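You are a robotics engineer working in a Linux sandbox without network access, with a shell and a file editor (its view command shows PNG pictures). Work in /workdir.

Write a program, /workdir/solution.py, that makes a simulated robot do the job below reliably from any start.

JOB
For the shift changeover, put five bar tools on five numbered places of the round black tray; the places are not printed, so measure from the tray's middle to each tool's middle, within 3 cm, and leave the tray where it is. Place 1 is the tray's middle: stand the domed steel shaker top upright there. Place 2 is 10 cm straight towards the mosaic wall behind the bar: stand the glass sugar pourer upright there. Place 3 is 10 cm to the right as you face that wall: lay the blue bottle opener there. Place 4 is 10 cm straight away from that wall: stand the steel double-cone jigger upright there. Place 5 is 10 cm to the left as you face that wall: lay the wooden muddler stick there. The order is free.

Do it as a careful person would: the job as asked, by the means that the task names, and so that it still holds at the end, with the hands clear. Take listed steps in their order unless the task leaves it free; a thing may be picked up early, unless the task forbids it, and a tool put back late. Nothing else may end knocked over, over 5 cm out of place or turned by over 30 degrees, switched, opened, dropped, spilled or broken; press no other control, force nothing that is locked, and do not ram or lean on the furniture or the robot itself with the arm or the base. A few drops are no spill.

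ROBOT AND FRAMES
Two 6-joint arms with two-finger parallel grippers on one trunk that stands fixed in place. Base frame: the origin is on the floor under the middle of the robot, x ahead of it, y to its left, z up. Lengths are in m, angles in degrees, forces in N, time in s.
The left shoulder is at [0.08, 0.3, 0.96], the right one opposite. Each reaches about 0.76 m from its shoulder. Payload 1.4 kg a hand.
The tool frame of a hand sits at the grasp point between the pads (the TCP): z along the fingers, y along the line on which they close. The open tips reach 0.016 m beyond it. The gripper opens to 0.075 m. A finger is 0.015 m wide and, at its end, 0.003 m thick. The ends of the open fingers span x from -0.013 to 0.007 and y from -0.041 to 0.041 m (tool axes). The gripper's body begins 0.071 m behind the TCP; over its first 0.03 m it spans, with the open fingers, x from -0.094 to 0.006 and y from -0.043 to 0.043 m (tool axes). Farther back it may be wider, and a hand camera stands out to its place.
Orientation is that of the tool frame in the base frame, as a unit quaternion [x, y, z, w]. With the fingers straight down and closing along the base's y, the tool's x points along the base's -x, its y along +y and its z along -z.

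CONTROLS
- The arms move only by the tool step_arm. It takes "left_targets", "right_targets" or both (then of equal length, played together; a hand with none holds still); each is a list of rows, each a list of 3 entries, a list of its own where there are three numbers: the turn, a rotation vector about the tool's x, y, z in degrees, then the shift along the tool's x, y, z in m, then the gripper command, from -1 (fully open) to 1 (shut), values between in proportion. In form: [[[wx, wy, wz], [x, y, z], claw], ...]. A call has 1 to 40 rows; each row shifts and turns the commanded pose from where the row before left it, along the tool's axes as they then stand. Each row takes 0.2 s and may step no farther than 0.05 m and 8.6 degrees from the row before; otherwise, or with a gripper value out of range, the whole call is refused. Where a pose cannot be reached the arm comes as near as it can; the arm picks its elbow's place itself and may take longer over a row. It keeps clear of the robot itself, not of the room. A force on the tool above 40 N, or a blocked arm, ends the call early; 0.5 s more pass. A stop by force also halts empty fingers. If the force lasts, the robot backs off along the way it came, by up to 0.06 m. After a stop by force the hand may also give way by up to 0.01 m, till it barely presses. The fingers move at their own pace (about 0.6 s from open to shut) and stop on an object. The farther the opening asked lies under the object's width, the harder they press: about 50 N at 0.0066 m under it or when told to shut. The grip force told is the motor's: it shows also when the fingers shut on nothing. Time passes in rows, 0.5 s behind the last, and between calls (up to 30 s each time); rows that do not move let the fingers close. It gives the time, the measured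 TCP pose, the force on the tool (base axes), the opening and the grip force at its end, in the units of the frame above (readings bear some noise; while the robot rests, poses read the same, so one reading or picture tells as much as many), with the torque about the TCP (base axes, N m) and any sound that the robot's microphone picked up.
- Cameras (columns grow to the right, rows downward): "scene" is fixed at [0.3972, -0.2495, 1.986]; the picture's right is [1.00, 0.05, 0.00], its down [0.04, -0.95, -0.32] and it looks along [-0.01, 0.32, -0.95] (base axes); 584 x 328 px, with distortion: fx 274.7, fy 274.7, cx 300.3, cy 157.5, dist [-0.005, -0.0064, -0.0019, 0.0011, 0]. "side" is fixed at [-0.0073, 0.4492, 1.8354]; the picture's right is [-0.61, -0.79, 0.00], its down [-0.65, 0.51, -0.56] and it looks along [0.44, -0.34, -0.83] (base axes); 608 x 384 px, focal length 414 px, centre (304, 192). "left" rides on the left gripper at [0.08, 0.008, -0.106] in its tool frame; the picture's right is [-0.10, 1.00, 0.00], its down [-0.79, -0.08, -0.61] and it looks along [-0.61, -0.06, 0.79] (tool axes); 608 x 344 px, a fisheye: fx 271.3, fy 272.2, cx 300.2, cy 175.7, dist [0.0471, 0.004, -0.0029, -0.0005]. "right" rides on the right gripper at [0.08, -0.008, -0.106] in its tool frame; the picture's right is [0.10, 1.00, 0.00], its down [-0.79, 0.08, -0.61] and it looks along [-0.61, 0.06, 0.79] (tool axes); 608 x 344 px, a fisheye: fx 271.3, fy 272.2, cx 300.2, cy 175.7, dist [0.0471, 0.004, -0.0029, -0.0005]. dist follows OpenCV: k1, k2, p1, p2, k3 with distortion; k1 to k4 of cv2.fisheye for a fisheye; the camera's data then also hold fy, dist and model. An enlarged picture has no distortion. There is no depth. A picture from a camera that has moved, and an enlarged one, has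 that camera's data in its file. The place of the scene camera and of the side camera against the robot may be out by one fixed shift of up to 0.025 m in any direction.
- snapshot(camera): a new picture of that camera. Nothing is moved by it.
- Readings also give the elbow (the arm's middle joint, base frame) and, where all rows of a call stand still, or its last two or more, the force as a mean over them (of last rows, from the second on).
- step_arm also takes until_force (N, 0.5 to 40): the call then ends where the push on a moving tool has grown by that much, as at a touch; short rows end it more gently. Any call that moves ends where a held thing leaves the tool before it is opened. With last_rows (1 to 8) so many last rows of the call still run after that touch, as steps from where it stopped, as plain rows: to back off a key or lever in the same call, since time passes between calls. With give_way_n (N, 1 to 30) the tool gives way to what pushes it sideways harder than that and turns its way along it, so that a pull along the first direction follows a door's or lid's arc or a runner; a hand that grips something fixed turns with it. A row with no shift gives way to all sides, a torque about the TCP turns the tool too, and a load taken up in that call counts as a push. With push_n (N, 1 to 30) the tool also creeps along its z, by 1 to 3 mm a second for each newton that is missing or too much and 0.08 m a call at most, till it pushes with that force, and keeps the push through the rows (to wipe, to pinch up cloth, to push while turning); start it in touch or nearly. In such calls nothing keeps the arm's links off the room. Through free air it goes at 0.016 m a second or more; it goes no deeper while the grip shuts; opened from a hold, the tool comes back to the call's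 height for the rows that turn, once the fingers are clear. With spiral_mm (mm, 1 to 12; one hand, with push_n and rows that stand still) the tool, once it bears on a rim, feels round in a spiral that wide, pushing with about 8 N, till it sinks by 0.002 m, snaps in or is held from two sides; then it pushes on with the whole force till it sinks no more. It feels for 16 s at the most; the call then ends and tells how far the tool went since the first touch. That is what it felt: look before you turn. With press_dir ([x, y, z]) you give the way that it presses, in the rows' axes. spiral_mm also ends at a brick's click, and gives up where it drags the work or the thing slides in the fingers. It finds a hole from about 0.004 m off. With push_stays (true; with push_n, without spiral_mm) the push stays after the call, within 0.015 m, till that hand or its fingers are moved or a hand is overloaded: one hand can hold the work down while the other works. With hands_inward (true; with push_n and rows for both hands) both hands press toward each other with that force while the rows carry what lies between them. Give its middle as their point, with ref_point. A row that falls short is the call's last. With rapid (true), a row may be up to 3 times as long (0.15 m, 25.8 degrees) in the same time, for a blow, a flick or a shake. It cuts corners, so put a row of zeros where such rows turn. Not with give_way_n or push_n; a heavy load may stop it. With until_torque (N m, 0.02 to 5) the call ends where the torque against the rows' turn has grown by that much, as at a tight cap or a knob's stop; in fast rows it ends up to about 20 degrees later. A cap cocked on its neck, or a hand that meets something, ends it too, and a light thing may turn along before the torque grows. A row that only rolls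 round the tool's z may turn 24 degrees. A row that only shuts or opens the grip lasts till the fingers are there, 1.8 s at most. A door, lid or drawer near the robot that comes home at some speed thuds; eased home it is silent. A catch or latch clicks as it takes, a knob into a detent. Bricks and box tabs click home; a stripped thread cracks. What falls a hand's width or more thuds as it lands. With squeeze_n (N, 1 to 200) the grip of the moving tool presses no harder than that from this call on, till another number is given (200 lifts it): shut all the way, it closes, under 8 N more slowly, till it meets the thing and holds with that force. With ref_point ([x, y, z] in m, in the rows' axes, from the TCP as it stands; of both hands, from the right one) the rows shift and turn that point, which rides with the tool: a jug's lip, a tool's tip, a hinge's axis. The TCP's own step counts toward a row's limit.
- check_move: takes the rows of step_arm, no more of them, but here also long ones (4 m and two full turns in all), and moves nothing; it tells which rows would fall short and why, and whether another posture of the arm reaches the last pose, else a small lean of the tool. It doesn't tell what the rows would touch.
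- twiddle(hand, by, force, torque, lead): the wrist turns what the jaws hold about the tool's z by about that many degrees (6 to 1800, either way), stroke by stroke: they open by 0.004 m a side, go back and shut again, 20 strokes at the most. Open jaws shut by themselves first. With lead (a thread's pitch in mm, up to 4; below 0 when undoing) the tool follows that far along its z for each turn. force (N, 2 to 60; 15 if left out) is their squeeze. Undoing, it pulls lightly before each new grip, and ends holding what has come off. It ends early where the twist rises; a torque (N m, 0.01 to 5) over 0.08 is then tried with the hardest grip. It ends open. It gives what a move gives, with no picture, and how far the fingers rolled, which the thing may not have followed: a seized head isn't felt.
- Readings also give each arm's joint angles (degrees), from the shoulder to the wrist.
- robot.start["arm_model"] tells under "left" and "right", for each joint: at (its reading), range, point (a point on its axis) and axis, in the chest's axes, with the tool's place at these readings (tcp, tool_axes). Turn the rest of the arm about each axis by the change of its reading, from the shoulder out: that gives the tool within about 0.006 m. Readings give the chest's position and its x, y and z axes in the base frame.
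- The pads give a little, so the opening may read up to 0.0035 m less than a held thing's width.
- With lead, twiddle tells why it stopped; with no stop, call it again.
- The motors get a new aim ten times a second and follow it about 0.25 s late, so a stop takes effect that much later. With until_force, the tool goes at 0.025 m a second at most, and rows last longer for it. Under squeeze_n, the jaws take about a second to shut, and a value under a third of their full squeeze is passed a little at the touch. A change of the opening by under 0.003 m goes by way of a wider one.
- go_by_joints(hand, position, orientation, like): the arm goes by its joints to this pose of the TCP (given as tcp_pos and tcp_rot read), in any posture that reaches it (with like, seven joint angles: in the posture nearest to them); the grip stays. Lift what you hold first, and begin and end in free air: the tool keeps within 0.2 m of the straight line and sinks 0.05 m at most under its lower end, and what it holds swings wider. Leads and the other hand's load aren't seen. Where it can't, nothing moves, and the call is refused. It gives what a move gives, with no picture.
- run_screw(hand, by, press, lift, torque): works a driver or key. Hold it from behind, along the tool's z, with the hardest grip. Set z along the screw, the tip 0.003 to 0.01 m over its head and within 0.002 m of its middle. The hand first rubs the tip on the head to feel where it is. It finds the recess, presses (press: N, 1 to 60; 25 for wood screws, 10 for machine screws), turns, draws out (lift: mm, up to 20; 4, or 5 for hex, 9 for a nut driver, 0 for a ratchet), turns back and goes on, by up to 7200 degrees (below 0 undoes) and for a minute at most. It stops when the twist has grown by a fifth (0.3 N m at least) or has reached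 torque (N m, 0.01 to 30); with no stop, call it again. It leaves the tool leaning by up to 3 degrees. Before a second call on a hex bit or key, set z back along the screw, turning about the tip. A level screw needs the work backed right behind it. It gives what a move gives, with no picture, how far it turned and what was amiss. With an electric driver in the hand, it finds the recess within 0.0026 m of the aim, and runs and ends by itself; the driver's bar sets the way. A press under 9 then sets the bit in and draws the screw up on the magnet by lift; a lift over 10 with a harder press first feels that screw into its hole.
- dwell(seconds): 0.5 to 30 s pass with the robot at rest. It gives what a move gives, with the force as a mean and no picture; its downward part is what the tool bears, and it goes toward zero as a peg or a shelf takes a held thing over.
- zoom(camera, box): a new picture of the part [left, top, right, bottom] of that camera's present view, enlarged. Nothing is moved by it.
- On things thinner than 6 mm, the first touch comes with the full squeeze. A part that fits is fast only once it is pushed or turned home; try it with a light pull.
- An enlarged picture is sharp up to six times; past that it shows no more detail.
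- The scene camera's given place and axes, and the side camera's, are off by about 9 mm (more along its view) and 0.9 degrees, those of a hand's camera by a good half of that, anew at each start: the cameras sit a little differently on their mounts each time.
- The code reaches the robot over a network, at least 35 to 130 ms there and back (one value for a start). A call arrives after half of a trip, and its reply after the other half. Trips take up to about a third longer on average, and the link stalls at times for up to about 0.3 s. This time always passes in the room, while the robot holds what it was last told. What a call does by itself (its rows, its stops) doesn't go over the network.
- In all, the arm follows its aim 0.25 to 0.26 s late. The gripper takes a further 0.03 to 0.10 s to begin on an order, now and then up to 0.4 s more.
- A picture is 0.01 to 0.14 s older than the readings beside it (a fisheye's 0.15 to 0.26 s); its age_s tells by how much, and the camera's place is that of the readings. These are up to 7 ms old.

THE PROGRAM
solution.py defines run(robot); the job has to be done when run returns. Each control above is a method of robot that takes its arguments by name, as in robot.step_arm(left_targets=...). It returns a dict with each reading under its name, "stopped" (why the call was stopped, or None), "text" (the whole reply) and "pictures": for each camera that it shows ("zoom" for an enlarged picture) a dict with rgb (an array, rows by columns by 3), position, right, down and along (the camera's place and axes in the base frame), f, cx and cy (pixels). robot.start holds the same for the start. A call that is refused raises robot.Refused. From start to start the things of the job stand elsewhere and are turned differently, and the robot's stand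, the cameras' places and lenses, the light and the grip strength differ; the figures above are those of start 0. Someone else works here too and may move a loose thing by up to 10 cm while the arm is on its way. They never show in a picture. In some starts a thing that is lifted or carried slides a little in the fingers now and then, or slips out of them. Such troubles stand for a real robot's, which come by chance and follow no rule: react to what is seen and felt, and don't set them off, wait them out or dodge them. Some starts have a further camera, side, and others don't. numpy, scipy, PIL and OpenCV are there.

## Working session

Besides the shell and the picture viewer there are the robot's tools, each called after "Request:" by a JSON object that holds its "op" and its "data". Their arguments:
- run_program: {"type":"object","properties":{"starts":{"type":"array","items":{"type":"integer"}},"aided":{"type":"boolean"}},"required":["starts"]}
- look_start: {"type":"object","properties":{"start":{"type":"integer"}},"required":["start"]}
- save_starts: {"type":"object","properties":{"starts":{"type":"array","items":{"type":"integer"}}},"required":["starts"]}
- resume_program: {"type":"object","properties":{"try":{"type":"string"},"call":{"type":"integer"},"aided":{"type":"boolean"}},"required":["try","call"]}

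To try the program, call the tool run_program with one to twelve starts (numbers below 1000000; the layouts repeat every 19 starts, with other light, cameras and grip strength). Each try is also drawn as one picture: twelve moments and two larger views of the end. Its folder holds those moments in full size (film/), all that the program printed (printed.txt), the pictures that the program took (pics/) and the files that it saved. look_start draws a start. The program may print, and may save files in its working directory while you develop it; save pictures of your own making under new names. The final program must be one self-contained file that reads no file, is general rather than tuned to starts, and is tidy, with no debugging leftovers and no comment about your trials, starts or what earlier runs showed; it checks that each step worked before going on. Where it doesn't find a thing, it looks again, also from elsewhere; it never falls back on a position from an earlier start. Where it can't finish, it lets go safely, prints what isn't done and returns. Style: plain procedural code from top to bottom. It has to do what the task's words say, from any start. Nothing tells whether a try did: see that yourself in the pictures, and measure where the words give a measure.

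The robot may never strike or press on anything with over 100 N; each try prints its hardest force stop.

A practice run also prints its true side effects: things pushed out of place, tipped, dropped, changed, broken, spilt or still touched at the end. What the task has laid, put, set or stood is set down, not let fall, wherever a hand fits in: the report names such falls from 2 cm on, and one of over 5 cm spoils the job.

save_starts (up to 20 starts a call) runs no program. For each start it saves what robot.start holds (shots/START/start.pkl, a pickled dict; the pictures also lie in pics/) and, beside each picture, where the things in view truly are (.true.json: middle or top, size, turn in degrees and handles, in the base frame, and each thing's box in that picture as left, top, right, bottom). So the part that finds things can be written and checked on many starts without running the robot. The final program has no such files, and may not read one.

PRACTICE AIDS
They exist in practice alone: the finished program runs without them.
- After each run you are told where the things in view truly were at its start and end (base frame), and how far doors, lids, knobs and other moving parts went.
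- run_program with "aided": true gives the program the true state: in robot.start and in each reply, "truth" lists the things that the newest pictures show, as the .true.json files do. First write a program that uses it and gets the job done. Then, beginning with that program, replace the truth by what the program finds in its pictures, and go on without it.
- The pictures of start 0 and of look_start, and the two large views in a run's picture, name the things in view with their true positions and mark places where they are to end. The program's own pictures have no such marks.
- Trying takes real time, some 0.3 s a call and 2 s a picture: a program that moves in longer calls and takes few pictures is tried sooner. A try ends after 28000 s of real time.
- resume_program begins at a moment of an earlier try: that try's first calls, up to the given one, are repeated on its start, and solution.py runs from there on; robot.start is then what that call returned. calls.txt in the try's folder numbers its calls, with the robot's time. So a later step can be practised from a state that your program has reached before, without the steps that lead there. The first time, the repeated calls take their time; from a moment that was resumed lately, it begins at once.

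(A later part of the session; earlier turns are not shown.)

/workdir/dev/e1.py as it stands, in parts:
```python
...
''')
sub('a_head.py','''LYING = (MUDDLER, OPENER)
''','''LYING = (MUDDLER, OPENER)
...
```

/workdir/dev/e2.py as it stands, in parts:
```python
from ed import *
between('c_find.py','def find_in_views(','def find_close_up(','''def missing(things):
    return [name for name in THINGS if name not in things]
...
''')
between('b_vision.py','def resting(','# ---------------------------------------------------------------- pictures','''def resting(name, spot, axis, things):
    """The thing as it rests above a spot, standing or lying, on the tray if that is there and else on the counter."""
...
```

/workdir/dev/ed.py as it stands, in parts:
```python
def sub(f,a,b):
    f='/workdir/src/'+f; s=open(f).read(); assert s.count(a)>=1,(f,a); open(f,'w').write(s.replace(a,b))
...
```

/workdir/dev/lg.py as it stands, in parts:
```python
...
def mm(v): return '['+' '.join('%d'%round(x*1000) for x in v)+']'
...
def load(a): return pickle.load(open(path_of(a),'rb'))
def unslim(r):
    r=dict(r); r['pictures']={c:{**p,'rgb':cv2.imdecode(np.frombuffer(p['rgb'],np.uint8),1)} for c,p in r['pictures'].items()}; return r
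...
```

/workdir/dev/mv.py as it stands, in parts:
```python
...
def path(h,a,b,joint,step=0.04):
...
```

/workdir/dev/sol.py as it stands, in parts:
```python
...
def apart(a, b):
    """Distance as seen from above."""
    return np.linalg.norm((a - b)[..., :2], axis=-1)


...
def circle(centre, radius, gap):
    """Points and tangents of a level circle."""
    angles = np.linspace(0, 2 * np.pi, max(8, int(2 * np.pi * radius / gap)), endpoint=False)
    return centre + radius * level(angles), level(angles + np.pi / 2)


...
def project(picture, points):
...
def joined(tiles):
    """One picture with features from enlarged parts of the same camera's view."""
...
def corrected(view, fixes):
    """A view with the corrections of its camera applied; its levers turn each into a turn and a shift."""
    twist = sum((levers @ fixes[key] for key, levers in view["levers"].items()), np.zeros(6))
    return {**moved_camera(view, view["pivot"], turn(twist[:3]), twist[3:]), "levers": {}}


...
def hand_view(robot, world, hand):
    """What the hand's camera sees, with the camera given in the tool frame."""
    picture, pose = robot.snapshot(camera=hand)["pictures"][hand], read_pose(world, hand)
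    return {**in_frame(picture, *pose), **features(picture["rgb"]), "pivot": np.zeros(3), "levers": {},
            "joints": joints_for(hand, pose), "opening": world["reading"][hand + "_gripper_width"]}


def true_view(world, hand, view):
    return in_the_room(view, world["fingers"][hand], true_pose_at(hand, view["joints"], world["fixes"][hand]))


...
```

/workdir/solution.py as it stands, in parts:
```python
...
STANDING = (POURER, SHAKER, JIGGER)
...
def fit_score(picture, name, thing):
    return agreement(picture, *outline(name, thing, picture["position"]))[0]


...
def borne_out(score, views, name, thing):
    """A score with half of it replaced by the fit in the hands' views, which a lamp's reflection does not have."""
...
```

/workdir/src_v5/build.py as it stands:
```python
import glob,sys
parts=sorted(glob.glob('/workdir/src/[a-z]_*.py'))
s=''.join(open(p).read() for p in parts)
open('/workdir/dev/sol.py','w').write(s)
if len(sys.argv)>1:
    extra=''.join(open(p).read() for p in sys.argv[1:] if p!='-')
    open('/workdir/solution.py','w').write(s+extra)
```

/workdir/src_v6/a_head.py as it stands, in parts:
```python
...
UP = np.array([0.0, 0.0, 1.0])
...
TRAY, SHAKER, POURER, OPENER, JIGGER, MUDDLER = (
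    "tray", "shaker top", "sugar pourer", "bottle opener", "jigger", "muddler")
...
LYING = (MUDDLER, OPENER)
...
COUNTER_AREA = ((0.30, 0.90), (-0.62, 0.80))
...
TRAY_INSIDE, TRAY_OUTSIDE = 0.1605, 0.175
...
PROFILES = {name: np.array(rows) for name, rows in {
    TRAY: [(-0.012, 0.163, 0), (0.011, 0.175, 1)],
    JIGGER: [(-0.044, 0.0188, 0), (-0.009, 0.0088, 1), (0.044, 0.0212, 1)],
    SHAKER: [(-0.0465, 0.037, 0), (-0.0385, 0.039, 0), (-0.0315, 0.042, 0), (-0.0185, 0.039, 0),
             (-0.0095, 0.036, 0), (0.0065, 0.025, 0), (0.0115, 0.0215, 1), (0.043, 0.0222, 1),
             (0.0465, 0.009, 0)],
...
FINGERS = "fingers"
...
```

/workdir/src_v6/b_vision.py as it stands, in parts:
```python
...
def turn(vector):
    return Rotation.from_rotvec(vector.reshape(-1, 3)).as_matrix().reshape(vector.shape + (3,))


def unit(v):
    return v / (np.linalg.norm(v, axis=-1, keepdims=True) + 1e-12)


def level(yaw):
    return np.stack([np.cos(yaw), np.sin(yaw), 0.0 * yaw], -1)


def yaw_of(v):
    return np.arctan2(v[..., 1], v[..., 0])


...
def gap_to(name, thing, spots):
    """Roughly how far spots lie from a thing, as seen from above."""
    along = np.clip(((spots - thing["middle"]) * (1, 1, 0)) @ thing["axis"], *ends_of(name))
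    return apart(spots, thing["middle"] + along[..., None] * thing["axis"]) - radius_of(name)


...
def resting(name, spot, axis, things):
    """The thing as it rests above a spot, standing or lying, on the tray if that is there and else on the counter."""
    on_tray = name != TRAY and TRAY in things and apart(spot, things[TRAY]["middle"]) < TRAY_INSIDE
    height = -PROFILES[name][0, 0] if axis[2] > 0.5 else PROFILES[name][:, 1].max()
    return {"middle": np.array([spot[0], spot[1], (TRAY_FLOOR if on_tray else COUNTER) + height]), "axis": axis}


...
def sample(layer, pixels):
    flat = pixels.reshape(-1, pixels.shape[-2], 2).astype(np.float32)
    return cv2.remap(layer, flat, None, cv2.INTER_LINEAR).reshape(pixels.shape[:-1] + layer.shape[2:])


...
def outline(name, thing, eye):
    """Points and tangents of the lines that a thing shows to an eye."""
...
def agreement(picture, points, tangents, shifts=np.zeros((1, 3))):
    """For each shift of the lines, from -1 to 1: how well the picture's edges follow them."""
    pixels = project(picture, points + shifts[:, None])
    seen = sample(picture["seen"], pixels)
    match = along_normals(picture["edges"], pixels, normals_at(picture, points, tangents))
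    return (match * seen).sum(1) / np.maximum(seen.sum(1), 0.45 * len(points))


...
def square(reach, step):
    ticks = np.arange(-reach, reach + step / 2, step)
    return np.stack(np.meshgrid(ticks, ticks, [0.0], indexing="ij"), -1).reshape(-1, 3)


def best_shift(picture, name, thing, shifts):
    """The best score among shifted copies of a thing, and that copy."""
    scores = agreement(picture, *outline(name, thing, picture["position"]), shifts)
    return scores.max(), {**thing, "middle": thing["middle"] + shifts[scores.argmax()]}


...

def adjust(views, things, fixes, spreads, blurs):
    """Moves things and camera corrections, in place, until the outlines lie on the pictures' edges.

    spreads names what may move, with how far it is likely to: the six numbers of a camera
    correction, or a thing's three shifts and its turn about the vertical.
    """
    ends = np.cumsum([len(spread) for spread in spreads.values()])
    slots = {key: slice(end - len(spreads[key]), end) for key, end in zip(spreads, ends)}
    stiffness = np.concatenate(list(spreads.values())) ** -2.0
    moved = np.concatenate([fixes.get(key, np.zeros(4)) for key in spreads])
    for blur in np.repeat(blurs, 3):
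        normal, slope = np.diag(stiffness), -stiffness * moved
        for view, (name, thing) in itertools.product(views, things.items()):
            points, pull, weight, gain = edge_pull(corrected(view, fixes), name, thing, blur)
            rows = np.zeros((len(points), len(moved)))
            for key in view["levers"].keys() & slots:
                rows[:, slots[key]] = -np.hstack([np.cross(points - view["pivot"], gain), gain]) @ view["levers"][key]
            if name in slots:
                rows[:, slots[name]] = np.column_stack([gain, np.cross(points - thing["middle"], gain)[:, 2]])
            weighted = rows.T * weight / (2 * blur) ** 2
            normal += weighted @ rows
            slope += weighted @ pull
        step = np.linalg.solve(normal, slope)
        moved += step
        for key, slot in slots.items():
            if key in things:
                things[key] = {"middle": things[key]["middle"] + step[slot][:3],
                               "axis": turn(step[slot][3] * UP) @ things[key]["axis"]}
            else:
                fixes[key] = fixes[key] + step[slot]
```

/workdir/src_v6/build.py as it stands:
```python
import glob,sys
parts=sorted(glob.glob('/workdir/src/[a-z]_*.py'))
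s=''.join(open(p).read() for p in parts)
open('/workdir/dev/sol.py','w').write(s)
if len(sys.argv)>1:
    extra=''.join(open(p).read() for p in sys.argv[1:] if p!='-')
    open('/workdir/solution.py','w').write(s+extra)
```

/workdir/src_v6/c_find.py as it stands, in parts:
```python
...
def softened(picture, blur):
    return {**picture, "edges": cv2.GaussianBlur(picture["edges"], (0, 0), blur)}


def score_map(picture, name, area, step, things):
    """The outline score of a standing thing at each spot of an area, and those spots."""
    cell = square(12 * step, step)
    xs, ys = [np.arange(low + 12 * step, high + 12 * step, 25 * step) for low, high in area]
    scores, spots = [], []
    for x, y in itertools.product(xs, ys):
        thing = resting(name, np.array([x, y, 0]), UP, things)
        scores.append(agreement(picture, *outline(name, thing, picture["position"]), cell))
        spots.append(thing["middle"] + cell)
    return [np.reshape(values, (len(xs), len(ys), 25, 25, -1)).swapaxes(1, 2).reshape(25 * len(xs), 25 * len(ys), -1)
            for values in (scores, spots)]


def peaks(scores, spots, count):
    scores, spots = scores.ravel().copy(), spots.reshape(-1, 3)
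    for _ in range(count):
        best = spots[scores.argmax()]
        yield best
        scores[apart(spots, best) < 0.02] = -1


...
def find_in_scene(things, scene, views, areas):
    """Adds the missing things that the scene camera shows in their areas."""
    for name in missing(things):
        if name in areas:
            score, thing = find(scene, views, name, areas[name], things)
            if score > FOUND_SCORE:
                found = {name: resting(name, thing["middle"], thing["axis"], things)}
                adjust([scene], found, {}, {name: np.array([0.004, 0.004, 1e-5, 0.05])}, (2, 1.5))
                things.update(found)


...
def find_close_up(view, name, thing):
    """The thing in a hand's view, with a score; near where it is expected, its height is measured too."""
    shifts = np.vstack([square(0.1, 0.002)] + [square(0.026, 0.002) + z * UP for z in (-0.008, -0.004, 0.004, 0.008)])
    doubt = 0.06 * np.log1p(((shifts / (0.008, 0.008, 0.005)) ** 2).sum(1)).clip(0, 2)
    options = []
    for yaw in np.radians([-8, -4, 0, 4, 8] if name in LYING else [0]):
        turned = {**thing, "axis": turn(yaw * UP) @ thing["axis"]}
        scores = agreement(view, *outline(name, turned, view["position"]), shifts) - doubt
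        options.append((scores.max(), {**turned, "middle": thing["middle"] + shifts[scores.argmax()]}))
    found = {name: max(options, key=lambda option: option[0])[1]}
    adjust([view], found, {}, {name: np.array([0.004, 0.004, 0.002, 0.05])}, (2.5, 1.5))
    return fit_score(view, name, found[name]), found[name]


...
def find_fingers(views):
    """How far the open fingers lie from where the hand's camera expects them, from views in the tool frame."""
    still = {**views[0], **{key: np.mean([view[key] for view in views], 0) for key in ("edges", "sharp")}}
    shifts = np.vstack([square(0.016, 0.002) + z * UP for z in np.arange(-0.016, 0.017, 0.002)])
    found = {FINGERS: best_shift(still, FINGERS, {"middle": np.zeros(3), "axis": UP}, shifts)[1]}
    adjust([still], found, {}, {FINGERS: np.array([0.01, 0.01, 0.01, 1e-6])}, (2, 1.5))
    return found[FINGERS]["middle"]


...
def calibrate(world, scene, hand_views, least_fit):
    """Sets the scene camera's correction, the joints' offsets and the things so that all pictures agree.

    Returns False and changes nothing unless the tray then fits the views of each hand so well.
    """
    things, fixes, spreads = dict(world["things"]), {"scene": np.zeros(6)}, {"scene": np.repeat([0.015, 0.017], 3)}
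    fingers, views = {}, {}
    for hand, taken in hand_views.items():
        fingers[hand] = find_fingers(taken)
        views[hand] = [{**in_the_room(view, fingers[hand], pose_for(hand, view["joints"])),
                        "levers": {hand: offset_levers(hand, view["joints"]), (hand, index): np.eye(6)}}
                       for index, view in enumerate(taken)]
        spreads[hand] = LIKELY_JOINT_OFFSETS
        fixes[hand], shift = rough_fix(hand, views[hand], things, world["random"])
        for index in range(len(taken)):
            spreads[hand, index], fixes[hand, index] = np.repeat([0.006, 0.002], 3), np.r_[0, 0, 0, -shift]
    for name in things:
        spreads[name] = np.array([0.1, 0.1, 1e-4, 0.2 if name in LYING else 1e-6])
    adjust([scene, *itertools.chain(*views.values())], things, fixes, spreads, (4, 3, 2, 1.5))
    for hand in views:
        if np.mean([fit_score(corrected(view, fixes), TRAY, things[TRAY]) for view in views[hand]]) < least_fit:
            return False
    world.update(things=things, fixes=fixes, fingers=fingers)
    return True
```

```bash
cd /workdir/dev; cat > fd.py <<'E'
"""fallen samples -> views"""
from lg import *
def samples(pat='028'):
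    for f in sorted(glob.glob('/workdir/runs/%s*/log.pkl'%pat)):
        L=pickle.load(open(f,'rb')); drop=None
        for i,e in enumerate(L):
            if e[0]=='note' and e[1]=='drop': drop=e[2]
            if e[0]=='note' and e[1]=='sample':
                name,n0,truth,things,fixes,fingers=e[2]
                yield f.split('/')[3][-3:],name,truth,things,drop,(L,n0,i,fixes,fingers)
def views_of(L,n0,i,fixes,fingers):
    tiles=[];views=[];world={'fixes':fixes,'fingers':fingers}
    for e in L[n0:i]:
        if e[0]!='call': continue
        if 't' in e[3] and e[1]!='zoom' and e[1]!='snapshot': world['reading']=e[3]
        if e[1]=='zoom': tiles.append(unslim(e[3])['pictures']['zoom'])
        if e[1]=='snapshot':
            hand=e[2]['camera']
            class R:
                def snapshot(s,camera): return unslim(e[3])
            views.append(true_view(world,hand,hand_view(R(),world,hand)))
    sc=joined(tiles); sc={**sc,'pivot':sc['position'],'levers':{'scene':np.eye(6)}}
    return corrected(sc,fixes),views
def crop(view,centre,lines=(),half=0.1,size=200):
    p=project(view,centre); d=np.linalg.norm(view['position']-centre); h=half*view['f']/d
    im=np.clip(255*((np.exp(view['colour'])-12).clip(0)/255)**0.55,0,255).astype(np.uint8)[...,::-1]
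    k=size/2/h; M=np.array([[k,0,size/2-k*p[0]],[0,k,size/2-k*p[1]]]); out=cv2.warpAffine(im,M,(size,size),flags=cv2.INTER_CUBIC)
    for pts in lines:
        for q in project(view,pts)@M[:,:2].T+M[:,2]: cv2.circle(out,(int(q[0]),int(q[1])),0,(0,255,0),-1)
    return out
if __name__=='__main__':
    rows=[]
    for j,(run,name,truth,things,drop,raw) in enumerate(samples()):
        c=np.array(truth['centre'])
        print(j,run,name,truth['tilt'],mm(c),'from drop',mm(c-drop[3]),'%.0f'%(1000*apart(c,drop[3])))
        if j in (0,2,7,15,20,22):
            sc,vs=views_of(*raw); rows.append(np.hstack([crop(v,c,size=170) for v in ([sc]+vs+vs)[:7]]))
    cv2.imwrite('/workdir/v/a.png',np.vstack(rows))
E
python fd.py
```

```text
0 131 jigger 88 [415 219 925] from drop [-21 -16 -98] 27
1 131 shaker top 0 [437 -41 970] from drop [-4 -3 -59] 5
2 131 sugar pourer 93 [690 -70 931] from drop [51 -83 -193] 98
3 132 sugar pourer 93 [665 24 931] from drop [114 -82 -193] 140
4 132 shaker top 0 [474 -17 970] from drop [9 -35 -65] 36
5 132 jigger 88 [438 248 924] from drop [7 -15 -105] 16
6 133 jigger 88 [544 270 920] from drop [55 90 -107] 105
7 133 shaker top 104 [360 -259 934] from drop [-87 -134 -100] 160
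8 133 sugar pourer 93 [538 -248 931] from drop [-31 -144 -185] 147
9 134 sugar pourer 93 [724 -69 931] from drop [87 -83 -194] 120
10 134 jigger 88 [457 199 924] from drop [21 -38 -102] 44
11 134 shaker top 0 [511 -118 946] from drop [-7 -36 -94] 36
12 135 sugar pourer 93 [628 -117 931] from drop [56 -158 -195] 168
13 135 shaker top 104 [474 74 938] from drop [-6 103 -103] 104
14 135 jigger 88 [474 225 924] from drop [18 -26 -107] 31
15 136 shaker top 25 [413 -105 957] from drop [-71 -52 -81] 88
16 136 jigger 89 [460 152 924] from drop [33 -56 -106] 65
17 136 sugar pourer 0 [639 -150 967] from drop [19 -100 -116] 102
18 137 jigger 88 [504 351 924] from drop [5 -35 -105] 36
19 137 sugar pourer 0 [632 85 967] from drop [-7 -41 -155] 42
20 137 shaker top 0 [492 65 946] from drop [-14 -47 -82] 49
21 138 sugar pourer 93 [727 -67 931] from drop [59 -82 -198] 101
22 138 shaker top 104 [478 -141 934] from drop [-14 -128 -96] 128
23 138 jigger 101 [519 403 930] from drop [-14 105 -102] 106
24 139 sugar pourer 93 [691 -191 931] from drop [36 -138 -186] 142
25 139 jigger 88 [519 123 924] from drop [39 -30 -107] 49
26 139 shaker top 0 [529 -76 950] from drop [-1 19 -87] 19
27 140 shaker top 24 [532 -41 961] from drop [-16 -7 -64] 17
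28 140 jigger 89 [563 157 924] from drop [40 -32 -108] 51
29 140 sugar pourer 93 [747 -165 931] from drop [38 -119 -218] 125
30 141 sugar pourer 93 [719 -187 931] from drop [49 -158 -207] 165
31 141 shaker top 24 [501 -140 957] from drop [-13 -4 -84] 13
32 141 jigger 88 [650 244 920] from drop [94 35 -107] 100
33 142 sugar pourer 0 [548 -71 967] from drop [-16 -58 -160] 60
34 142 shaker top 104 [472 -263 934] from drop [26 -229 -108] 231
35 142 jigger 71 [577 394 932] from drop [10 88 -96] 88
```

View /workdir/v/a.png

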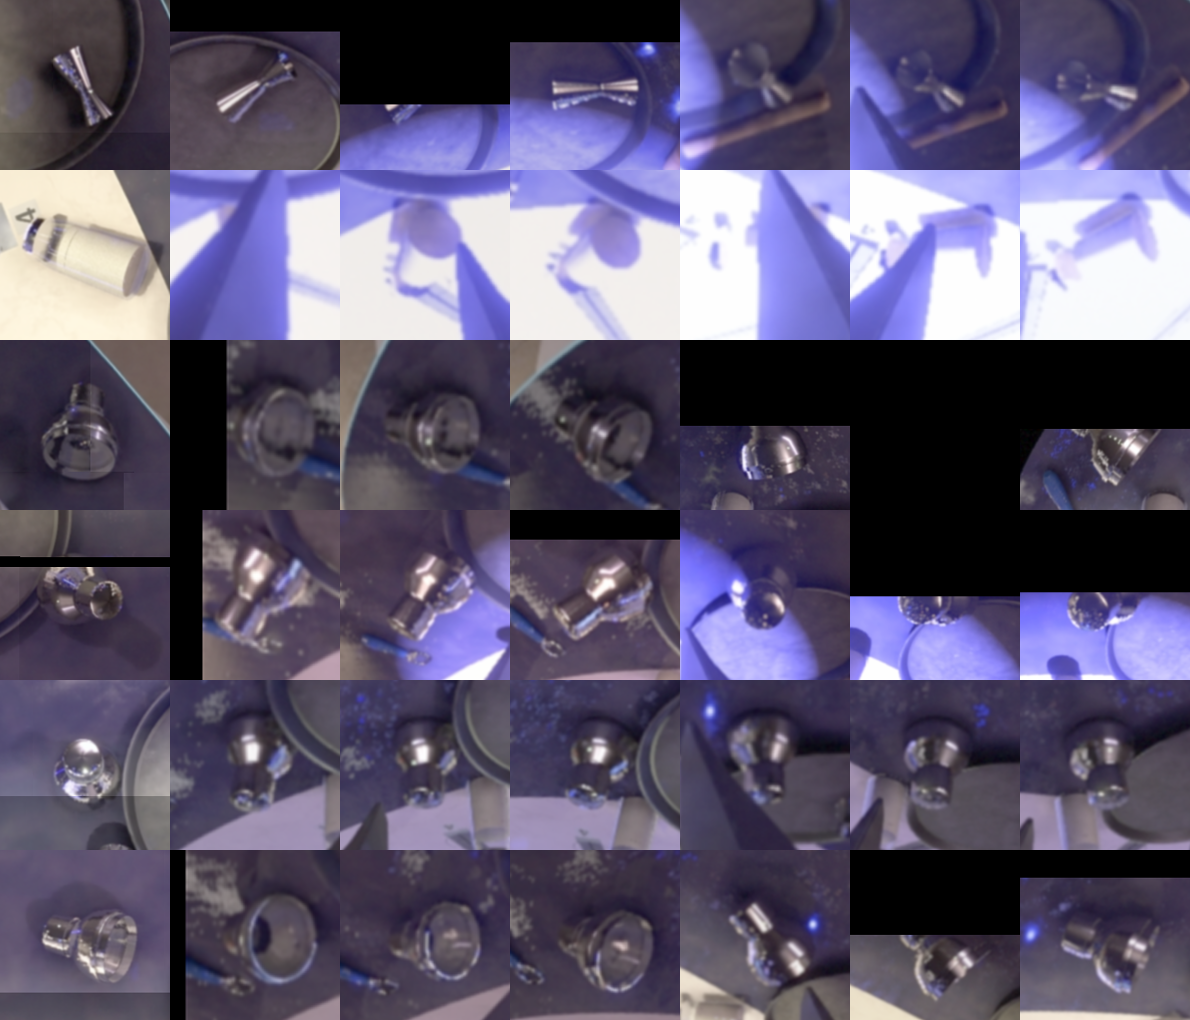

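```bash
cd /workdir/src; python - <<'E'
import sys; sys.path.insert(0,'/workdir/dev')
from ed import sub, between
# resting for any axis
sub('a_head.py','''    """The thing as it rests above a spot, standing or lying, on the tray if that is there and else on the counter."""
    on_tray = name != TRAY and TRAY in things and apart(spot, things[TRAY]["middle"]) < TRAY_INSIDE
    height = -PROFILES[name][0, 0] if axis[2] > 0.5 else PROFILES[name][:, 1].max()
''','''    """The thing as it rests above a spot with this axis, on the tray if that is there and else on the counter."""
    on_tray = name != TRAY and TRAY in things and apart(spot, things[TRAY]["middle"]) < TRAY_INSIDE
    height = (PROFILES[name][:, :2] @ (-axis[2], np.hypot(*axis[:2]))).max()
''')
# six freedoms for things
sub('b_vision.py','''def adjust(views, things, fixes, spreads, blurs):
    """Moves things and camera corrections, in place, until the outlines lie on the pictures' edges.

    spreads names what may move, with how far it is likely to: the six numbers of a camera
    correction, or a thing's three shifts and its turn about the vertical.
    """
    ends = np.cumsum([len(spread) for spread in spreads.values()])
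    slots = {key: slice(end - len(spreads[key]), end) for key, end in zip(spreads, ends)}
    stiffness = np.concatenate(list(spreads.values())) ** -2.0
    moved = np.concatenate([fixes.get(key, np.zeros(4)) for key in spreads])
''','''def leeway(across, up, yaw=1e-6, lean=1e-6):
    """How far a thing is likely to be turned and shifted, as a spread for adjust."""
    return np.array([lean, lean, yaw, across, across, up])


def adjust(views, things, fixes, spreads, blurs):
    """Moves things and camera corrections, in place, until the outlines lie on the pictures' edges.

    spreads names what may move, with how far each of its six numbers is likely to.
    """
    slots = {key: slice(6 * index, 6 * index + 6) for index, key in enumerate(spreads)}
    stiffness = np.concatenate(list(spreads.values())) ** -2.0
    moved = np.concatenate([fixes.get(key, np.zeros(6)) for key in spreads])
''')
sub('b_vision.py','''np.column_stack([gain, np.cross(points - thing["middle"], gain)[:, 2]])''','''np.hstack([np.cross(points - thing["middle"], gain), gain])''')
sub('b_vision.py','''                things[key] = {"middle": things[key]["middle"] + step[slot][:3],
                               "axis": turn(step[slot][3] * UP) @ things[key]["axis"]}
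''','''                things[key] = {"middle": things[key]["middle"] + step[slot][3:],
                               "axis": turn(step[slot][:3]) @ things[key]["axis"]}
''')
sub('c_find.py','{name: np.array([0.004, 0.004, 1e-5, 0.05])}','{name: leeway(0.004, 1e-5, 0.05)}')
sub('c_find.py','{name: np.array([0.004, 0.004, 0.002, 0.05])}','{name: leeway(0.004, 0.002, 0.05)}')
sub('c_find.py','{FINGERS: np.array([0.01, 0.01, 0.01, 1e-6])}','{FINGERS: leeway(0.01, 0.01)}')
sub('c_find.py','np.array([0.1, 0.1, 1e-4, 0.2 if name in LYING else 1e-6])','leeway(0.1, 1e-4, 0.2)')
sub('c_find.py','''def score_map(picture, name, area, step, things):
    """The outline score of a standing thing at each spot of an area, and those spots."""''','''def score_map(picture, name, area, step, things, axis=UP):
    """The outline score of a thing at each spot of an area, and those spots."""''')
sub('c_find.py','thing = resting(name, np.array([x, y, 0]), UP, things)','thing = resting(name, np.array([x, y, 0]), axis, things)')
E
python build.py; cd ../dev; cat > ff.py <<'E'
from fd import *
import time
LT={POURER:93,SHAKER:104,JIGGER:88}
def fit_in_all(views,name,thing,shifts=np.zeros((1,3))):
    fits,w=[],[]
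    for view in views:
        lines=outline(name,thing,view['position'])
        fits.append(agreement(view,*lines,shifts))
        w.append(sample(view['seen'],project(view,lines[0])).mean()**2*view['f']/np.linalg.norm(view['position']-thing['middle'])+1e-6)
    return np.average(fits,0,w)
def cands(scene,name,things,step=0.004,blur=1.2):
    soft=softened(scene,blur); out=[]
    axes=[np.cos(t)*UP+np.sin(t)*level(y) for t,k in ((0,1),(np.radians(25),8),(np.radians(LT[name]),24)) for y in np.arange(k)*2*np.pi/k]
    for axis in axes:
        scores,spots=score_map(soft,name,COUNTER_AREA,step,things,axis)
        for other in set(things)-{TRAY,name}: scores[gap_to(other,things[other],spots)<0.015]=-1
        for m in peaks(scores,spots,3): out.append(best_shift(scene,name,{'middle':m,'axis':axis},square(0.003,0.0015)))
    return out
if __name__=='__main__':
    res=[]
    for j,(run,name,truth,things,drop,raw) in enumerate(samples()):
        if j%2!=int(sys.argv[1]): continue
        c=np.array(truth['centre']); sc,vs=views_of(*raw); t=time.time()
        others={k:v for k,v in things.items() if k!=name}
        C=cands(sc,name,others); t1=time.time()-t
        C2=[]
        for s,th in C:
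            ray=unit(sc['position']-th['middle']); sh=np.concatenate([square(0.004,0.004)+d*ray for d in np.arange(-0.008,0.029,0.004)])
            f=fit_in_all([sc]+vs,name,th,sh); C2.append((f.max(),s,{**th,'middle':th['middle']+sh[f.argmax()]}))
        C2.sort(key=lambda e:-e[0]); t2=time.time()-t; C3=[]
        for f,s,th in C2[:12]:
            found={name:th}; adjust([sc]+vs,found,{},{name:leeway(0.006,0.006,0.15,0.15)},(3,2,1.5))
            C3.append((fit_in_all([sc]+vs,name,found[name])[0],f,s,found[name]))
        C3.sort(key=lambda e:-e[0]); b=C3[0]
        wrong=[e[0] for e in C3 if apart(e[3]['middle'],c)>0.05]+[e[0] for e in C2 if apart(e[2]['middle'],c)>0.06]
        other=[e[0] for e in C3 if apart(e[3]['middle'],c)<0.05 and e[3]['axis']@b[3]['axis']<0.9]
        T=dict(others); find_in_scene(T,sc,vs,{name:COUNTER_AREA})
        up='up: %s %.2f'%(mm(T[name]['middle']-c),fit_in_all([sc]+vs,name,T[name])[0]) if name in T else 'up: none'
        print('%2d'%j,run,name[:6],'%.2f (%.2f %.2f)'%b[:3],'err',mm(b[3]['middle']-c),'tilt %.0f/%d'%(np.degrees(np.arccos(b[3]['axis'][2])),truth['tilt']),'yaw %.0f'%np.degrees(yaw_of(b[3]['axis'])),'| far %.2f other %.2f'%(max(wrong+[0]),max(other+[0])),up,'%.0f %.0f %.0fs'%(t1,t2,time.time()-t),flush=True)
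        res.append((j,b[3]))
    pickle.dump(res,open('ff%s.pkl'%sys.argv[1],'wb'))
E
export OMP_NUM_THREADS=1; (python ff.py 0 > o0 2>&1 &  python ff.py 1 > o1 2>&1; wait); sort -n o0 o1
```

```text
                 ~~~~~~~~~^^^^^^^^^^^^^^^^^^^^^^^^^^^^^^^^^^^^^^^^^
                 ~~~~~~~~~^^^^^^^^^^^^^^^^^^^^^^^^^^^^^^^^^^^^^^^^^
    C=cands(sc,name,others); t1=time.time()-t
    C=cands(sc,name,others); t1=time.time()-t
    scores,spots=score_map(soft,name,COUNTER_AREA,step,things,axis)
    scores,spots=score_map(soft,name,COUNTER_AREA,step,things,axis)
  File "/workdir/dev/ff.py", line 15, in cands
  File "/workdir/dev/ff.py", line 15, in cands
  File "/workdir/dev/ff.py", line 25, in <module>
  File "/workdir/dev/ff.py", line 25, in <module>
Traceback (most recent call last):
Traceback (most recent call last):
TypeError: score_map() takes 5 positional arguments but 6 were given
TypeError: score_map() takes 5 positional arguments but 6 were givenTraceback (most recent call last):
  File "<stdin>", line 4, in <module>
  File "/workdir/dev/ed.py", line 2, in sub
    f='/workdir/src/'+f; s=open(f).read(); assert s.count(a)>=1,(f,a); open(f,'w').write(s.replace(a,b))
                                                  ^^^^^^^^^^^^^
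AssertionError: ('/workdir/src/a_head.py', '    """The thing as it rests above a spot, standing or lying, on the tray if that is there and else on the counter."""\n    on_tray = name != TRAY and TRAY in things and apart(spot, things[TRAY]["middle"]) < TRAY_INSIDE\n    height = -PROFILES[name][0, 0] if axis[2] > 0.5 else PROFILES[name][:, 1].max()\n')
```

```bash
cd /workdir/src; python - <<'E'
import sys; sys.path.insert(0,'/workdir/dev')
from ed import sub, between
sub('b_vision.py','''    """The thing as it rests above a spot, standing or lying, on the tray if that is there and else on the counter."""
    on_tray = name != TRAY and TRAY in things and apart(spot, things[TRAY]["middle"]) < TRAY_INSIDE
    height = -PROFILES[name][0, 0] if axis[2] > 0.5 else PROFILES[name][:, 1].max()
''','''    """The thing as it rests above a spot with this axis, on the tray if that is there and else on the counter."""
    on_tray = name != TRAY and TRAY in things and apart(spot, things[TRAY]["middle"]) < TRAY_INSIDE
    height = (PROFILES[name][:, :2] @ (-axis[2], np.hypot(*axis[:2]))).max()
''')
sub('b_vision.py','''def adjust(views, things, fixes, spreads, blurs):
    """Moves things and camera corrections, in place, until the outlines lie on the pictures' edges.

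    spreads names what may move, with how far it is likely to: the six numbers of a camera
    correction, or a thing's three shifts and its turn about the vertical.
    """
    ends = np.cumsum([len(spread) for spread in spreads.values()])
    slots = {key: slice(end - len(spreads[key]), end) for key, end in zip(spreads, ends)}
    stiffness = np.concatenate(list(spreads.values())) ** -2.0
    moved = np.concatenate([fixes.get(key, np.zeros(4)) for key in spreads])
''','''def leeway(across, up, yaw=1e-6, lean=1e-6):
    """How far a thing is likely to be turned and shifted, as a spread for adjust."""
    return np.array([lean, lean, yaw, across, across, up])


def adjust(views, things, fixes, spreads, blurs):
    """Moves things and camera corrections, in place, until the outlines lie on the pictures' edges.

    spreads names what may move, with how far each of its six numbers is likely to.
    """
    slots = {key: slice(6 * index, 6 * index + 6) for index, key in enumerate(spreads)}
    stiffness = np.concatenate(list(spreads.values())) ** -2.0
    moved = np.concatenate([fixes.get(key, np.zeros(6)) for key in spreads])
''')
sub('b_vision.py','''np.column_stack([gain, np.cross(points - thing["middle"], gain)[:, 2]])''','''np.hstack([np.cross(points - thing["middle"], gain), gain])''')
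sub('b_vision.py','''                things[key] = {"middle": things[key]["middle"] + step[slot][:3],
                               "axis": turn(step[slot][3] * UP) @ things[key]["axis"]}
''','''                things[key] = {"middle": things[key]["middle"] + step[slot][3:],
                               "axis": turn(step[slot][:3]) @ things[key]["axis"]}
''')
sub('c_find.py','{name: np.array([0.004, 0.004, 1e-5, 0.05])}','{name: leeway(0.004, 1e-5, 0.05)}')
sub('c_find.py','{name: np.array([0.004, 0.004, 0.002, 0.05])}','{name: leeway(0.004, 0.002, 0.05)}')
sub('c_find.py','{FINGERS: np.array([0.01, 0.01, 0.01, 1e-6])}','{FINGERS: leeway(0.01, 0.01)}')
sub('c_find.py','np.array([0.1, 0.1, 1e-4, 0.2 if name in LYING else 1e-6])','leeway(0.1, 1e-4, 0.2)')
sub('c_find.py','''def score_map(picture, name, area, step, things):
    """The outline score of a standing thing at each spot of an area, and those spots."""''','''def score_map(picture, name, area, step, things, axis=UP):
    """The outline score of a thing at each spot of an area, and those spots."""''')
sub('c_find.py','thing = resting(name, np.array([x, y, 0]), UP, things)','thing = resting(name, np.array([x, y, 0]), axis, things)')
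E
python build.py; cd ../dev; export OMP_NUM_THREADS=1; (python ff.py 0 > o0 2>&1 &  python ff.py 1 > o1 2>&1; wait); sort -n o0 o1
```

```text
Still running in the background as job /tmp/bash_jobs.1000/3a047d18ed3b (pid 5918).
```

```bash
cd /workdir/dev; cat /tmp/bash_jobs.1000/3a047d18ed3b/rc 2>/dev/null; pgrep -af ff.py; sort -n o0 o1; head -c 300 ../solution.py | head -3; tail -3 ../solution.py
```

```text
0
 0 131 jigger 0.38 (0.34 0.49) err [4 -1 -1] tilt 93/88 yaw -90 | far 0.37 other 0.28 up: none 48 52 61s
 1 131 shaker 0.35 (0.33 0.47) err [1 -2 -2] tilt 1/0 yaw 59 | far 0.30 other 0.00 up: [-1 -5 -24] 0.11 72 78 94s
 2 131 sugar  0.45 (0.25 0.44) err [-307 920 48] tilt 28/93 yaw -77 | far 0.45 other 0.34 up: none 76 81 93s
 3 132 sugar  0.46 (0.43 0.53) err [2 -4 -2] tilt 93/93 yaw -27 | far 0.26 other 0.27 up: none 76 81 92s
 4 132 shaker 0.38 (0.38 0.54) err [2 -1 -1] tilt 1/0 yaw -84 | far 0.32 other 0.00 up: [2 -4 -24] 0.15 71 77 90s
 5 132 jigger 0.34 (0.32 0.41) err [4 -2 0] tilt 92/88 yaw -103 | far 0.25 other 0.25 up: none 47 51 60s
 6 133 jigger 0.47 (0.46 0.53) err [2 -1 2] tilt 86/88 yaw 59 | far 0.38 other 0.41 up: none 48 50 59s
 7 133 shaker 0.55 (0.51 0.58) err [3 0 1] tilt 104/104 yaw -129 | far 0.29 other 0.45 up: none 71 77 91s
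 8 133 sugar  0.43 (0.34 0.54) err [1 0 -4] tilt 89/93 yaw -83 | far 0.31 other 0.32 up: none 73 78 90s
 9 134 sugar  0.47 (0.33 0.45) err [3 -3 0] tilt 89/93 yaw -35 | far 0.31 other 0.33 up: none 76 81 91s
10 134 jigger 0.31 (0.32 0.45) err [6 -2 5] tilt 86/88 yaw -75 | far 0.29 other 0.27 up: none 48 50 58s
11 134 shaker 0.46 (0.46 0.60) err [3 0 0] tilt 2/0 yaw -56 | far 0.31 other 0.27 up: [3 0 1] 0.45 68 74 89s
12 135 sugar  0.42 (0.44 0.69) err [0 -4 -3] tilt 93/93 yaw -57 | far 0.40 other 0.34 up: none 68 72 83s
13 135 shaker 0.38 (0.38 0.45) err [2 -2 0] tilt 103/104 yaw 92 | far 0.27 other 0.00 up: none 75 80 94s
14 135 jigger 0.37 (0.36 0.46) err [2 0 0] tilt 91/88 yaw -90 | far 0.35 other 0.26 up: none 53 56 64s
15 136 shaker 0.39 (0.34 0.39) err [4 -5 -2] tilt 22/25 yaw -128 | far 0.30 other 0.16 up: none 69 74 88s
16 136 jigger 0.40 (0.37 0.50) err [1 -2 2] tilt 89/89 yaw -62 | far 0.39 other 0.26 up: none 45 49 57s
17 136 sugar  0.63 (0.63 0.81) err [2 -2 0] tilt 0/0 yaw -104 | far 0.38 other 0.22 up: [2 -2 0] 0.63 70 75 87s
18 137 jigger 0.33 (0.26 0.37) err [3 -1 -2] tilt 88/88 yaw -112 | far 0.27 other 0.23 up: none 43 46 54s
19 137 sugar  0.57 (0.24 0.45) err [6 0 2] tilt 4/0 yaw 152 | far 0.27 other 0.37 up: [5 1 1] 0.57 72 77 88s
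20 137 shaker 0.42 (0.42 0.56) err [3 0 0] tilt 1/0 yaw -92 | far 0.30 other 0.29 up: [5 0 1] 0.41 68 74 89s
21 138 sugar  0.45 (0.39 0.37) err [-424 247 -6] tilt 89/93 yaw -93 | far 0.45 other 0.35 up: none 68 73 83s
22 138 shaker 0.45 (0.43 0.54) err [7 3 3] tilt 102/104 yaw -99 | far 0.27 other 0.28 up: none 69 74 88s
23 138 jigger 0.37 (0.26 0.37) err [-155 292 16] tilt 97/101 yaw 90 | far 0.37 other 0.00 up: none 41 43 51s
24 139 sugar  0.41 (0.31 0.46) err [2 -1 0] tilt 91/93 yaw -61 | far 0.28 other 0.26 up: none 67 70 82s
25 139 jigger 0.36 (0.34 0.40) err [5 0 4] tilt 84/88 yaw -62 | far 0.32 other 0.34 up: none 41 44 52s
26 139 shaker 0.47 (0.47 0.60) err [4 0 -2] tilt 0/0 yaw -19 | far 0.23 other 0.32 up: [4 1 1] 0.47 59 64 77s
27 140 shaker 0.43 (0.38 0.58) err [0 -1 -1] tilt 25/24 yaw 51 | far 0.25 other 0.25 up: [12 10 -11] 0.11 61 66 78s
28 140 jigger 0.46 (0.42 0.50) err [0 -4 1] tilt 87/89 yaw -63 | far 0.33 other 0.29 up: none 42 45 51s
29 140 sugar  0.45 (0.44 0.55) err [1 -1 2] tilt 93/93 yaw -62 | far 0.38 other 0.35 up: none 59 62 72s
30 141 sugar  0.46 (0.43 0.51) err [2 -2 2] tilt 91/93 yaw -63 | far 0.31 other 0.32 up: none 60 63 72s
31 141 shaker 0.42 (0.32 0.41) err [3 0 -1] tilt 26/24 yaw -115 | far 0.28 other 0.24 up: none 52 58 70s
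32 141 jigger 0.47 (0.43 0.56) err [3 -3 1] tilt 87/88 yaw -11 | far 0.37 other 0.35 up: none 38 42 49s
33 142 sugar  0.64 (0.45 0.63) err [0 0 2] tilt 3/0 yaw -40 | far 0.42 other 0.00 up: [4 0 1] 0.61 53 56 64s
34 142 shaker 0.33 (0.25 0.39) err [3 0 0] tilt 105/104 yaw -173 | far 0.26 other 0.00 up: none 55 59 70s
35 142 jigger 0.48 (0.43 0.51) err [-227 470 -22] tilt 94/71 yaw -8 | far 0.48 other 0.00 up: none 41 44 50s
"""Lays five bar tools on their places of the round tray.

The scene camera finds the things by their outlines, the hand cameras calibrate it and
            print(name[:6], 'r %.3f' % apart(np.array(T[name]['centre']), things[TRAY]['middle']), 'tilt', T[name]['tilt'], 'call', sum(e[0] == 'call' for e in _LOG[:n0]), end=' | ')
        for n in STANDING:
            if n in T and (n == name or n not in left): things[n] = {"middle": np.array(T[n]['centre']), "axis": UP}
```

```bash
cd /workdir; cp dev/clean_v2.py solution.py; cd dev; cat > ff.py <<'E'
from fd import *
import time
LT={POURER:93,SHAKER:104,JIGGER:88}
def first_scene(L):
    tiles=[]
    for e in L:
        if e[0]=='call' and e[1]=='zoom': tiles.append(unslim(e[3])['pictures']['zoom'])
        elif e[0]=='call' and tiles: return joined(tiles)
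def cands(scene,name,things,step=0.006,blur=1.8):
    soft=softened(scene,blur); out=[]
    for t,k,rise in ((0,1,0.024),(np.radians(25),8,0),(np.radians(LT[name]),24,0)):
      for y in np.arange(k)*2*np.pi/k:
        axis=np.cos(t)*UP+np.sin(t)*level(y)
        scores,spots=score_map(soft,name,COUNTER_AREA,step,things,axis)
        for other in set(things)-{TRAY,name}: scores[gap_to(other,things[other],spots)<0.015]=-1
        for m in peaks(scores,spots,3):
            ray=scene['position']-m
            out.append(best_shift(scene,name,{'middle':m+rise*ray/ray[2],'axis':axis},square(0.004,0.002)))
    return out
if __name__=='__main__':
    res=[]
    for j,(run,name,truth,things,drop,raw) in enumerate(samples()):
        if j%2!=int(sys.argv[1]): continue
        c=np.array(truth['centre']); sc,vs=views_of(*raw); t=time.time()
        new={**sc,'edges':sc['edges']-first_scene(raw[0])['edges']}
        others={k:v for k,v in things.items() if k!=name}
        C=sorted(cands(new,name,others),key=lambda e:-e[0]); t1=time.time()-t; C3=[]
        for i,(s,th) in enumerate(C[:12]):
            found={name:th}; adjust([sc]+vs,found,{},{name:leeway(0.006,0.006,0.15,0.15)},(3,2,1.5)); th=found[name]
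            s2=best_shift(new,name,th,square(0.004,0.001))[0]
            C3.append((borne_out(s2,vs,name,th),s2,i,th))
        C3.sort(key=lambda e:-e[0]); b=C3[0]
        wrong=[e[0] for e in C3 if apart(e[3]['middle'],c)>0.05]
        other=[e[0] for e in C3 if apart(e[3]['middle'],c)<0.05 and e[3]['axis']@b[3]['axis']<0.9]
        T=dict(others); find_in_scene(T,sc,vs,{name:np.add.outer(c[:2],(-.1,.1))})
        pl=lambda n,th: borne_out(fit_score(sc,n,th),vs,n,th)
        up='up: %s %.2f'%(mm(T[name]['middle']-c),pl(name,T[name])) if name in T else 'up: none'
        T={TRAY:things[TRAY]}; find_in_scene(T,sc,vs,{n:np.add.outer(others[n]['middle'][:2],(-.02,.02)) for n in STANDING if n in others})
        print('%2d'%j,run,name[:6],'%.2f (%.2f %2d)'%b[:3],'plain %.2f'%pl(name,b[3]),'err',mm(b[3]['middle']-c),'tilt %.0f/%d'%(np.degrees(np.arccos(b[3]['axis'][2])),truth['tilt']),'yaw %.0f'%np.degrees(yaw_of(b[3]['axis'])),'| far %.2f other %.2f'%(max(wrong+[0]),max(other+[0])),up,'%.0f %.0fs'%(t1,time.time()-t),' '.join('%s %.2f'%(n[:3],pl(n,T[n])) for n in T if n!=TRAY),flush=True)
        res.append((j,b[3]))
    pickle.dump(res,open('ff%s.pkl'%sys.argv[1],'wb'))
E
export OMP_NUM_THREADS=1; (python ff.py 0 > o0 2>&1 &  python ff.py 1 > o1 2>&1; wait); sort -n o0 o1
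```

```text
Still running in the background as job /tmp/bash_jobs.1000/a01ba33c2a24 (pid 6171).
```

```bash
cd /workdir/dev; sort -n o0 o1
```

```text
 0 131 jigger 0.68 (0.56  0) plain 0.65 err [4 -1 -1] tilt 93/88 yaw -90 | far 0.18 other 0.50 up: none 20 26s sug 0.81 sha 0.68
 1 131 shaker 0.71 (0.62  0) plain 0.60 err [1 -2 -2] tilt 2/0 yaw 51 | far 0.00 other 0.50 up: [-1 -5 -24] 0.37 29 39s sug 0.83
 2 131 sugar  0.56 (0.56  0) plain 0.57 err [-1 -3 2] tilt 99/93 yaw -43 | far 0.18 other 0.49 up: none 34 40s sha 0.37
 3 132 sugar  0.80 (0.64 10) plain 0.75 err [3 -4 -2] tilt 93/93 yaw -27 | far 0.00 other 0.46 up: none 30 37s sha 0.73 jig 0.79
 4 132 shaker 0.71 (0.61  0) plain 0.67 err [2 -1 -1] tilt 1/0 yaw -88 | far 0.25 other 0.48 up: [2 -4 -24] 0.41 29 37s jig 0.79
 5 132 jigger 0.64 (0.50  2) plain 0.58 err [4 -2 0] tilt 92/88 yaw -103 | far 0.43 other 0.52 up: none 20 25s sha 0.43
 6 133 jigger 0.80 (0.56  0) plain 0.74 err [2 -1 2] tilt 86/88 yaw 59 | far 0.18 other 0.66 up: none 20 26s sug 0.92 sha 0.80
 7 133 shaker 0.86 (0.67  1) plain 0.84 err [3 0 1] tilt 104/104 yaw -129 | far 0.49 other 0.65 up: none 28 36s sug 0.97
 8 133 sugar  0.68 (0.55  7) plain 0.72 err [1 0 -3] tilt 89/93 yaw -83 | far 0.47 other 0.54 up: none 28 34s 
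 9 134 sugar  0.75 (0.68  7) plain 0.73 err [3 -3 1] tilt 89/93 yaw -35 | far 0.41 other 0.54 up: none 29 36s sha 0.74 jig 0.69
10 134 jigger 0.65 (0.50  3) plain 0.63 err [4 -3 0] tilt 88/88 yaw -78 | far 0.37 other 0.42 up: none 21 26s sha 0.79
11 134 shaker 0.57 (0.48  7) plain 0.47 err [20 2 -19] tilt 108/0 yaw 6 | far 0.41 other 0.50 up: [3 0 1] 0.78 30 38s 
12 135 sugar  0.68 (0.69  7) plain 0.66 err [2 -4 -5] tilt 93/93 yaw -60 | far 0.27 other 0.56 up: none 30 36s sha 0.67 jig 0.85
13 135 shaker 0.59 (0.43  0) plain 0.55 err [6 -2 -3] tilt 102/104 yaw 92 | far 0.36 other 0.37 up: none 28 35s jig 0.81
14 135 jigger 0.60 (0.42  1) plain 0.62 err [3 0 0] tilt 91/88 yaw -90 | far 0.38 other 0.44 up: none 18 22s 
15 136 shaker 0.63 (0.39  2) plain 0.61 err [4 -4 -2] tilt 22/25 yaw -127 | far 0.00 other 0.39 up: none 20 26s sug 0.94 jig 0.88
16 136 jigger 0.73 (0.57  3) plain 0.69 err [1 -2 1] tilt 89/89 yaw -62 | far 0.26 other 0.57 up: none 14 18s sug 0.94 sha 0.36
17 136 sugar  0.61 (0.29  3) plain 0.70 err [13 -4 2] tilt 10/0 yaw -171 | far 0.39 other 0.51 up: [2 -2 0] 0.99 21 25s 
18 137 jigger 0.63 (0.52  0) plain 0.57 err [3 -1 -2] tilt 89/88 yaw -112 | far 0.22 other 0.48 up: none 13 17s sug 0.89 sha 0.74
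19 137 sugar  0.91 (0.81  6) plain 0.86 err [8 -1 3] tilt 7/0 yaw 162 | far 0.00 other 0.61 up: [5 1 1] 0.94 20 25s sha 0.75
20 137 shaker 0.47 (0.49  0) plain 0.48 err [11 1 24] tilt 4/0 yaw -115 | far 0.35 other 0.34 up: [5 0 1] 0.71 20 25s sug 0.84
21 138 sugar  0.59 (0.50  5) plain 0.59 err [7 3 -2] tilt 89/93 yaw -45 | far 0.18 other 0.51 up: none 20 24s sha 0.72 jig 0.62
22 138 shaker 0.63 (0.36  1) plain 0.74 err [6 2 1] tilt 103/104 yaw -102 | far 0.25 other 0.27 up: none 20 25s jig 0.70
23 138 jigger 0.33 (0.47  2) plain 0.12 err [-22 -473 15] tilt 24/101 yaw 89 | far 0.33 other 0.31 up: none 13 17s 
24 139 sugar  0.68 (0.64  2) plain 0.64 err [2 -1 0] tilt 91/93 yaw -61 | far 0.36 other 0.51 up: none 21 25s sha 0.63 jig 0.70
25 139 jigger 0.64 (0.43  4) plain 0.64 err [3 -1 2] tilt 88/88 yaw -67 | far 0.32 other 0.56 up: none 15 19s sha 0.64
26 139 shaker 0.53 (0.34 10) plain 0.55 err [-7 -5 7] tilt 22/0 yaw 19 | far 0.28 other 0.51 up: [4 1 1] 0.75 21 27s 
27 140 shaker 0.74 (0.65  1) plain 0.72 err [0 -1 -1] tilt 25/24 yaw 51 | far 0.00 other 0.57 up: [12 10 -11] 0.29 28 38s sug 1.00 jig 0.81
28 140 jigger 0.78 (0.58  0) plain 0.70 err [0 -3 1] tilt 87/89 yaw -63 | far 0.27 other 0.54 up: none 23 30s sug 1.02 sha 0.36
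29 140 sugar  0.78 (0.67  1) plain 0.73 err [2 -1 1] tilt 92/93 yaw -65 | far 0.27 other 0.57 up: none 36 44s 
30 141 sugar  0.71 (0.55  4) plain 0.72 err [4 -2 1] tilt 90/93 yaw -66 | far 0.27 other 0.51 up: none 36 44s sha 0.75 jig 0.75
31 141 shaker 0.73 (0.61  8) plain 0.74 err [3 0 -1] tilt 26/24 yaw -115 | far 0.00 other 0.47 up: none 35 45s jig 0.81
32 141 jigger 0.77 (0.61  3) plain 0.74 err [3 -3 1] tilt 87/88 yaw -9 | far 0.30 other 0.63 up: none 24 31s 
33 142 sugar  0.90 (0.92  4) plain 0.88 err [11 -8 0] tilt 10/0 yaw 134 | far 0.22 other 0.61 up: [4 0 1] 1.03 35 42s sha 0.70 jig 0.73
34 142 shaker 0.54 (0.45  1) plain 0.54 err [4 0 -2] tilt 103/104 yaw -173 | far 0.37 other 0.41 up: none 34 44s sug 1.05 jig 0.74
35 142 jigger 0.42 (0.66  1) plain 0.23 err [121 101 18] tilt 25/71 yaw -95 | far 0.42 other 0.37 up: none 18 22s sug 1.02 sha 0.33
```

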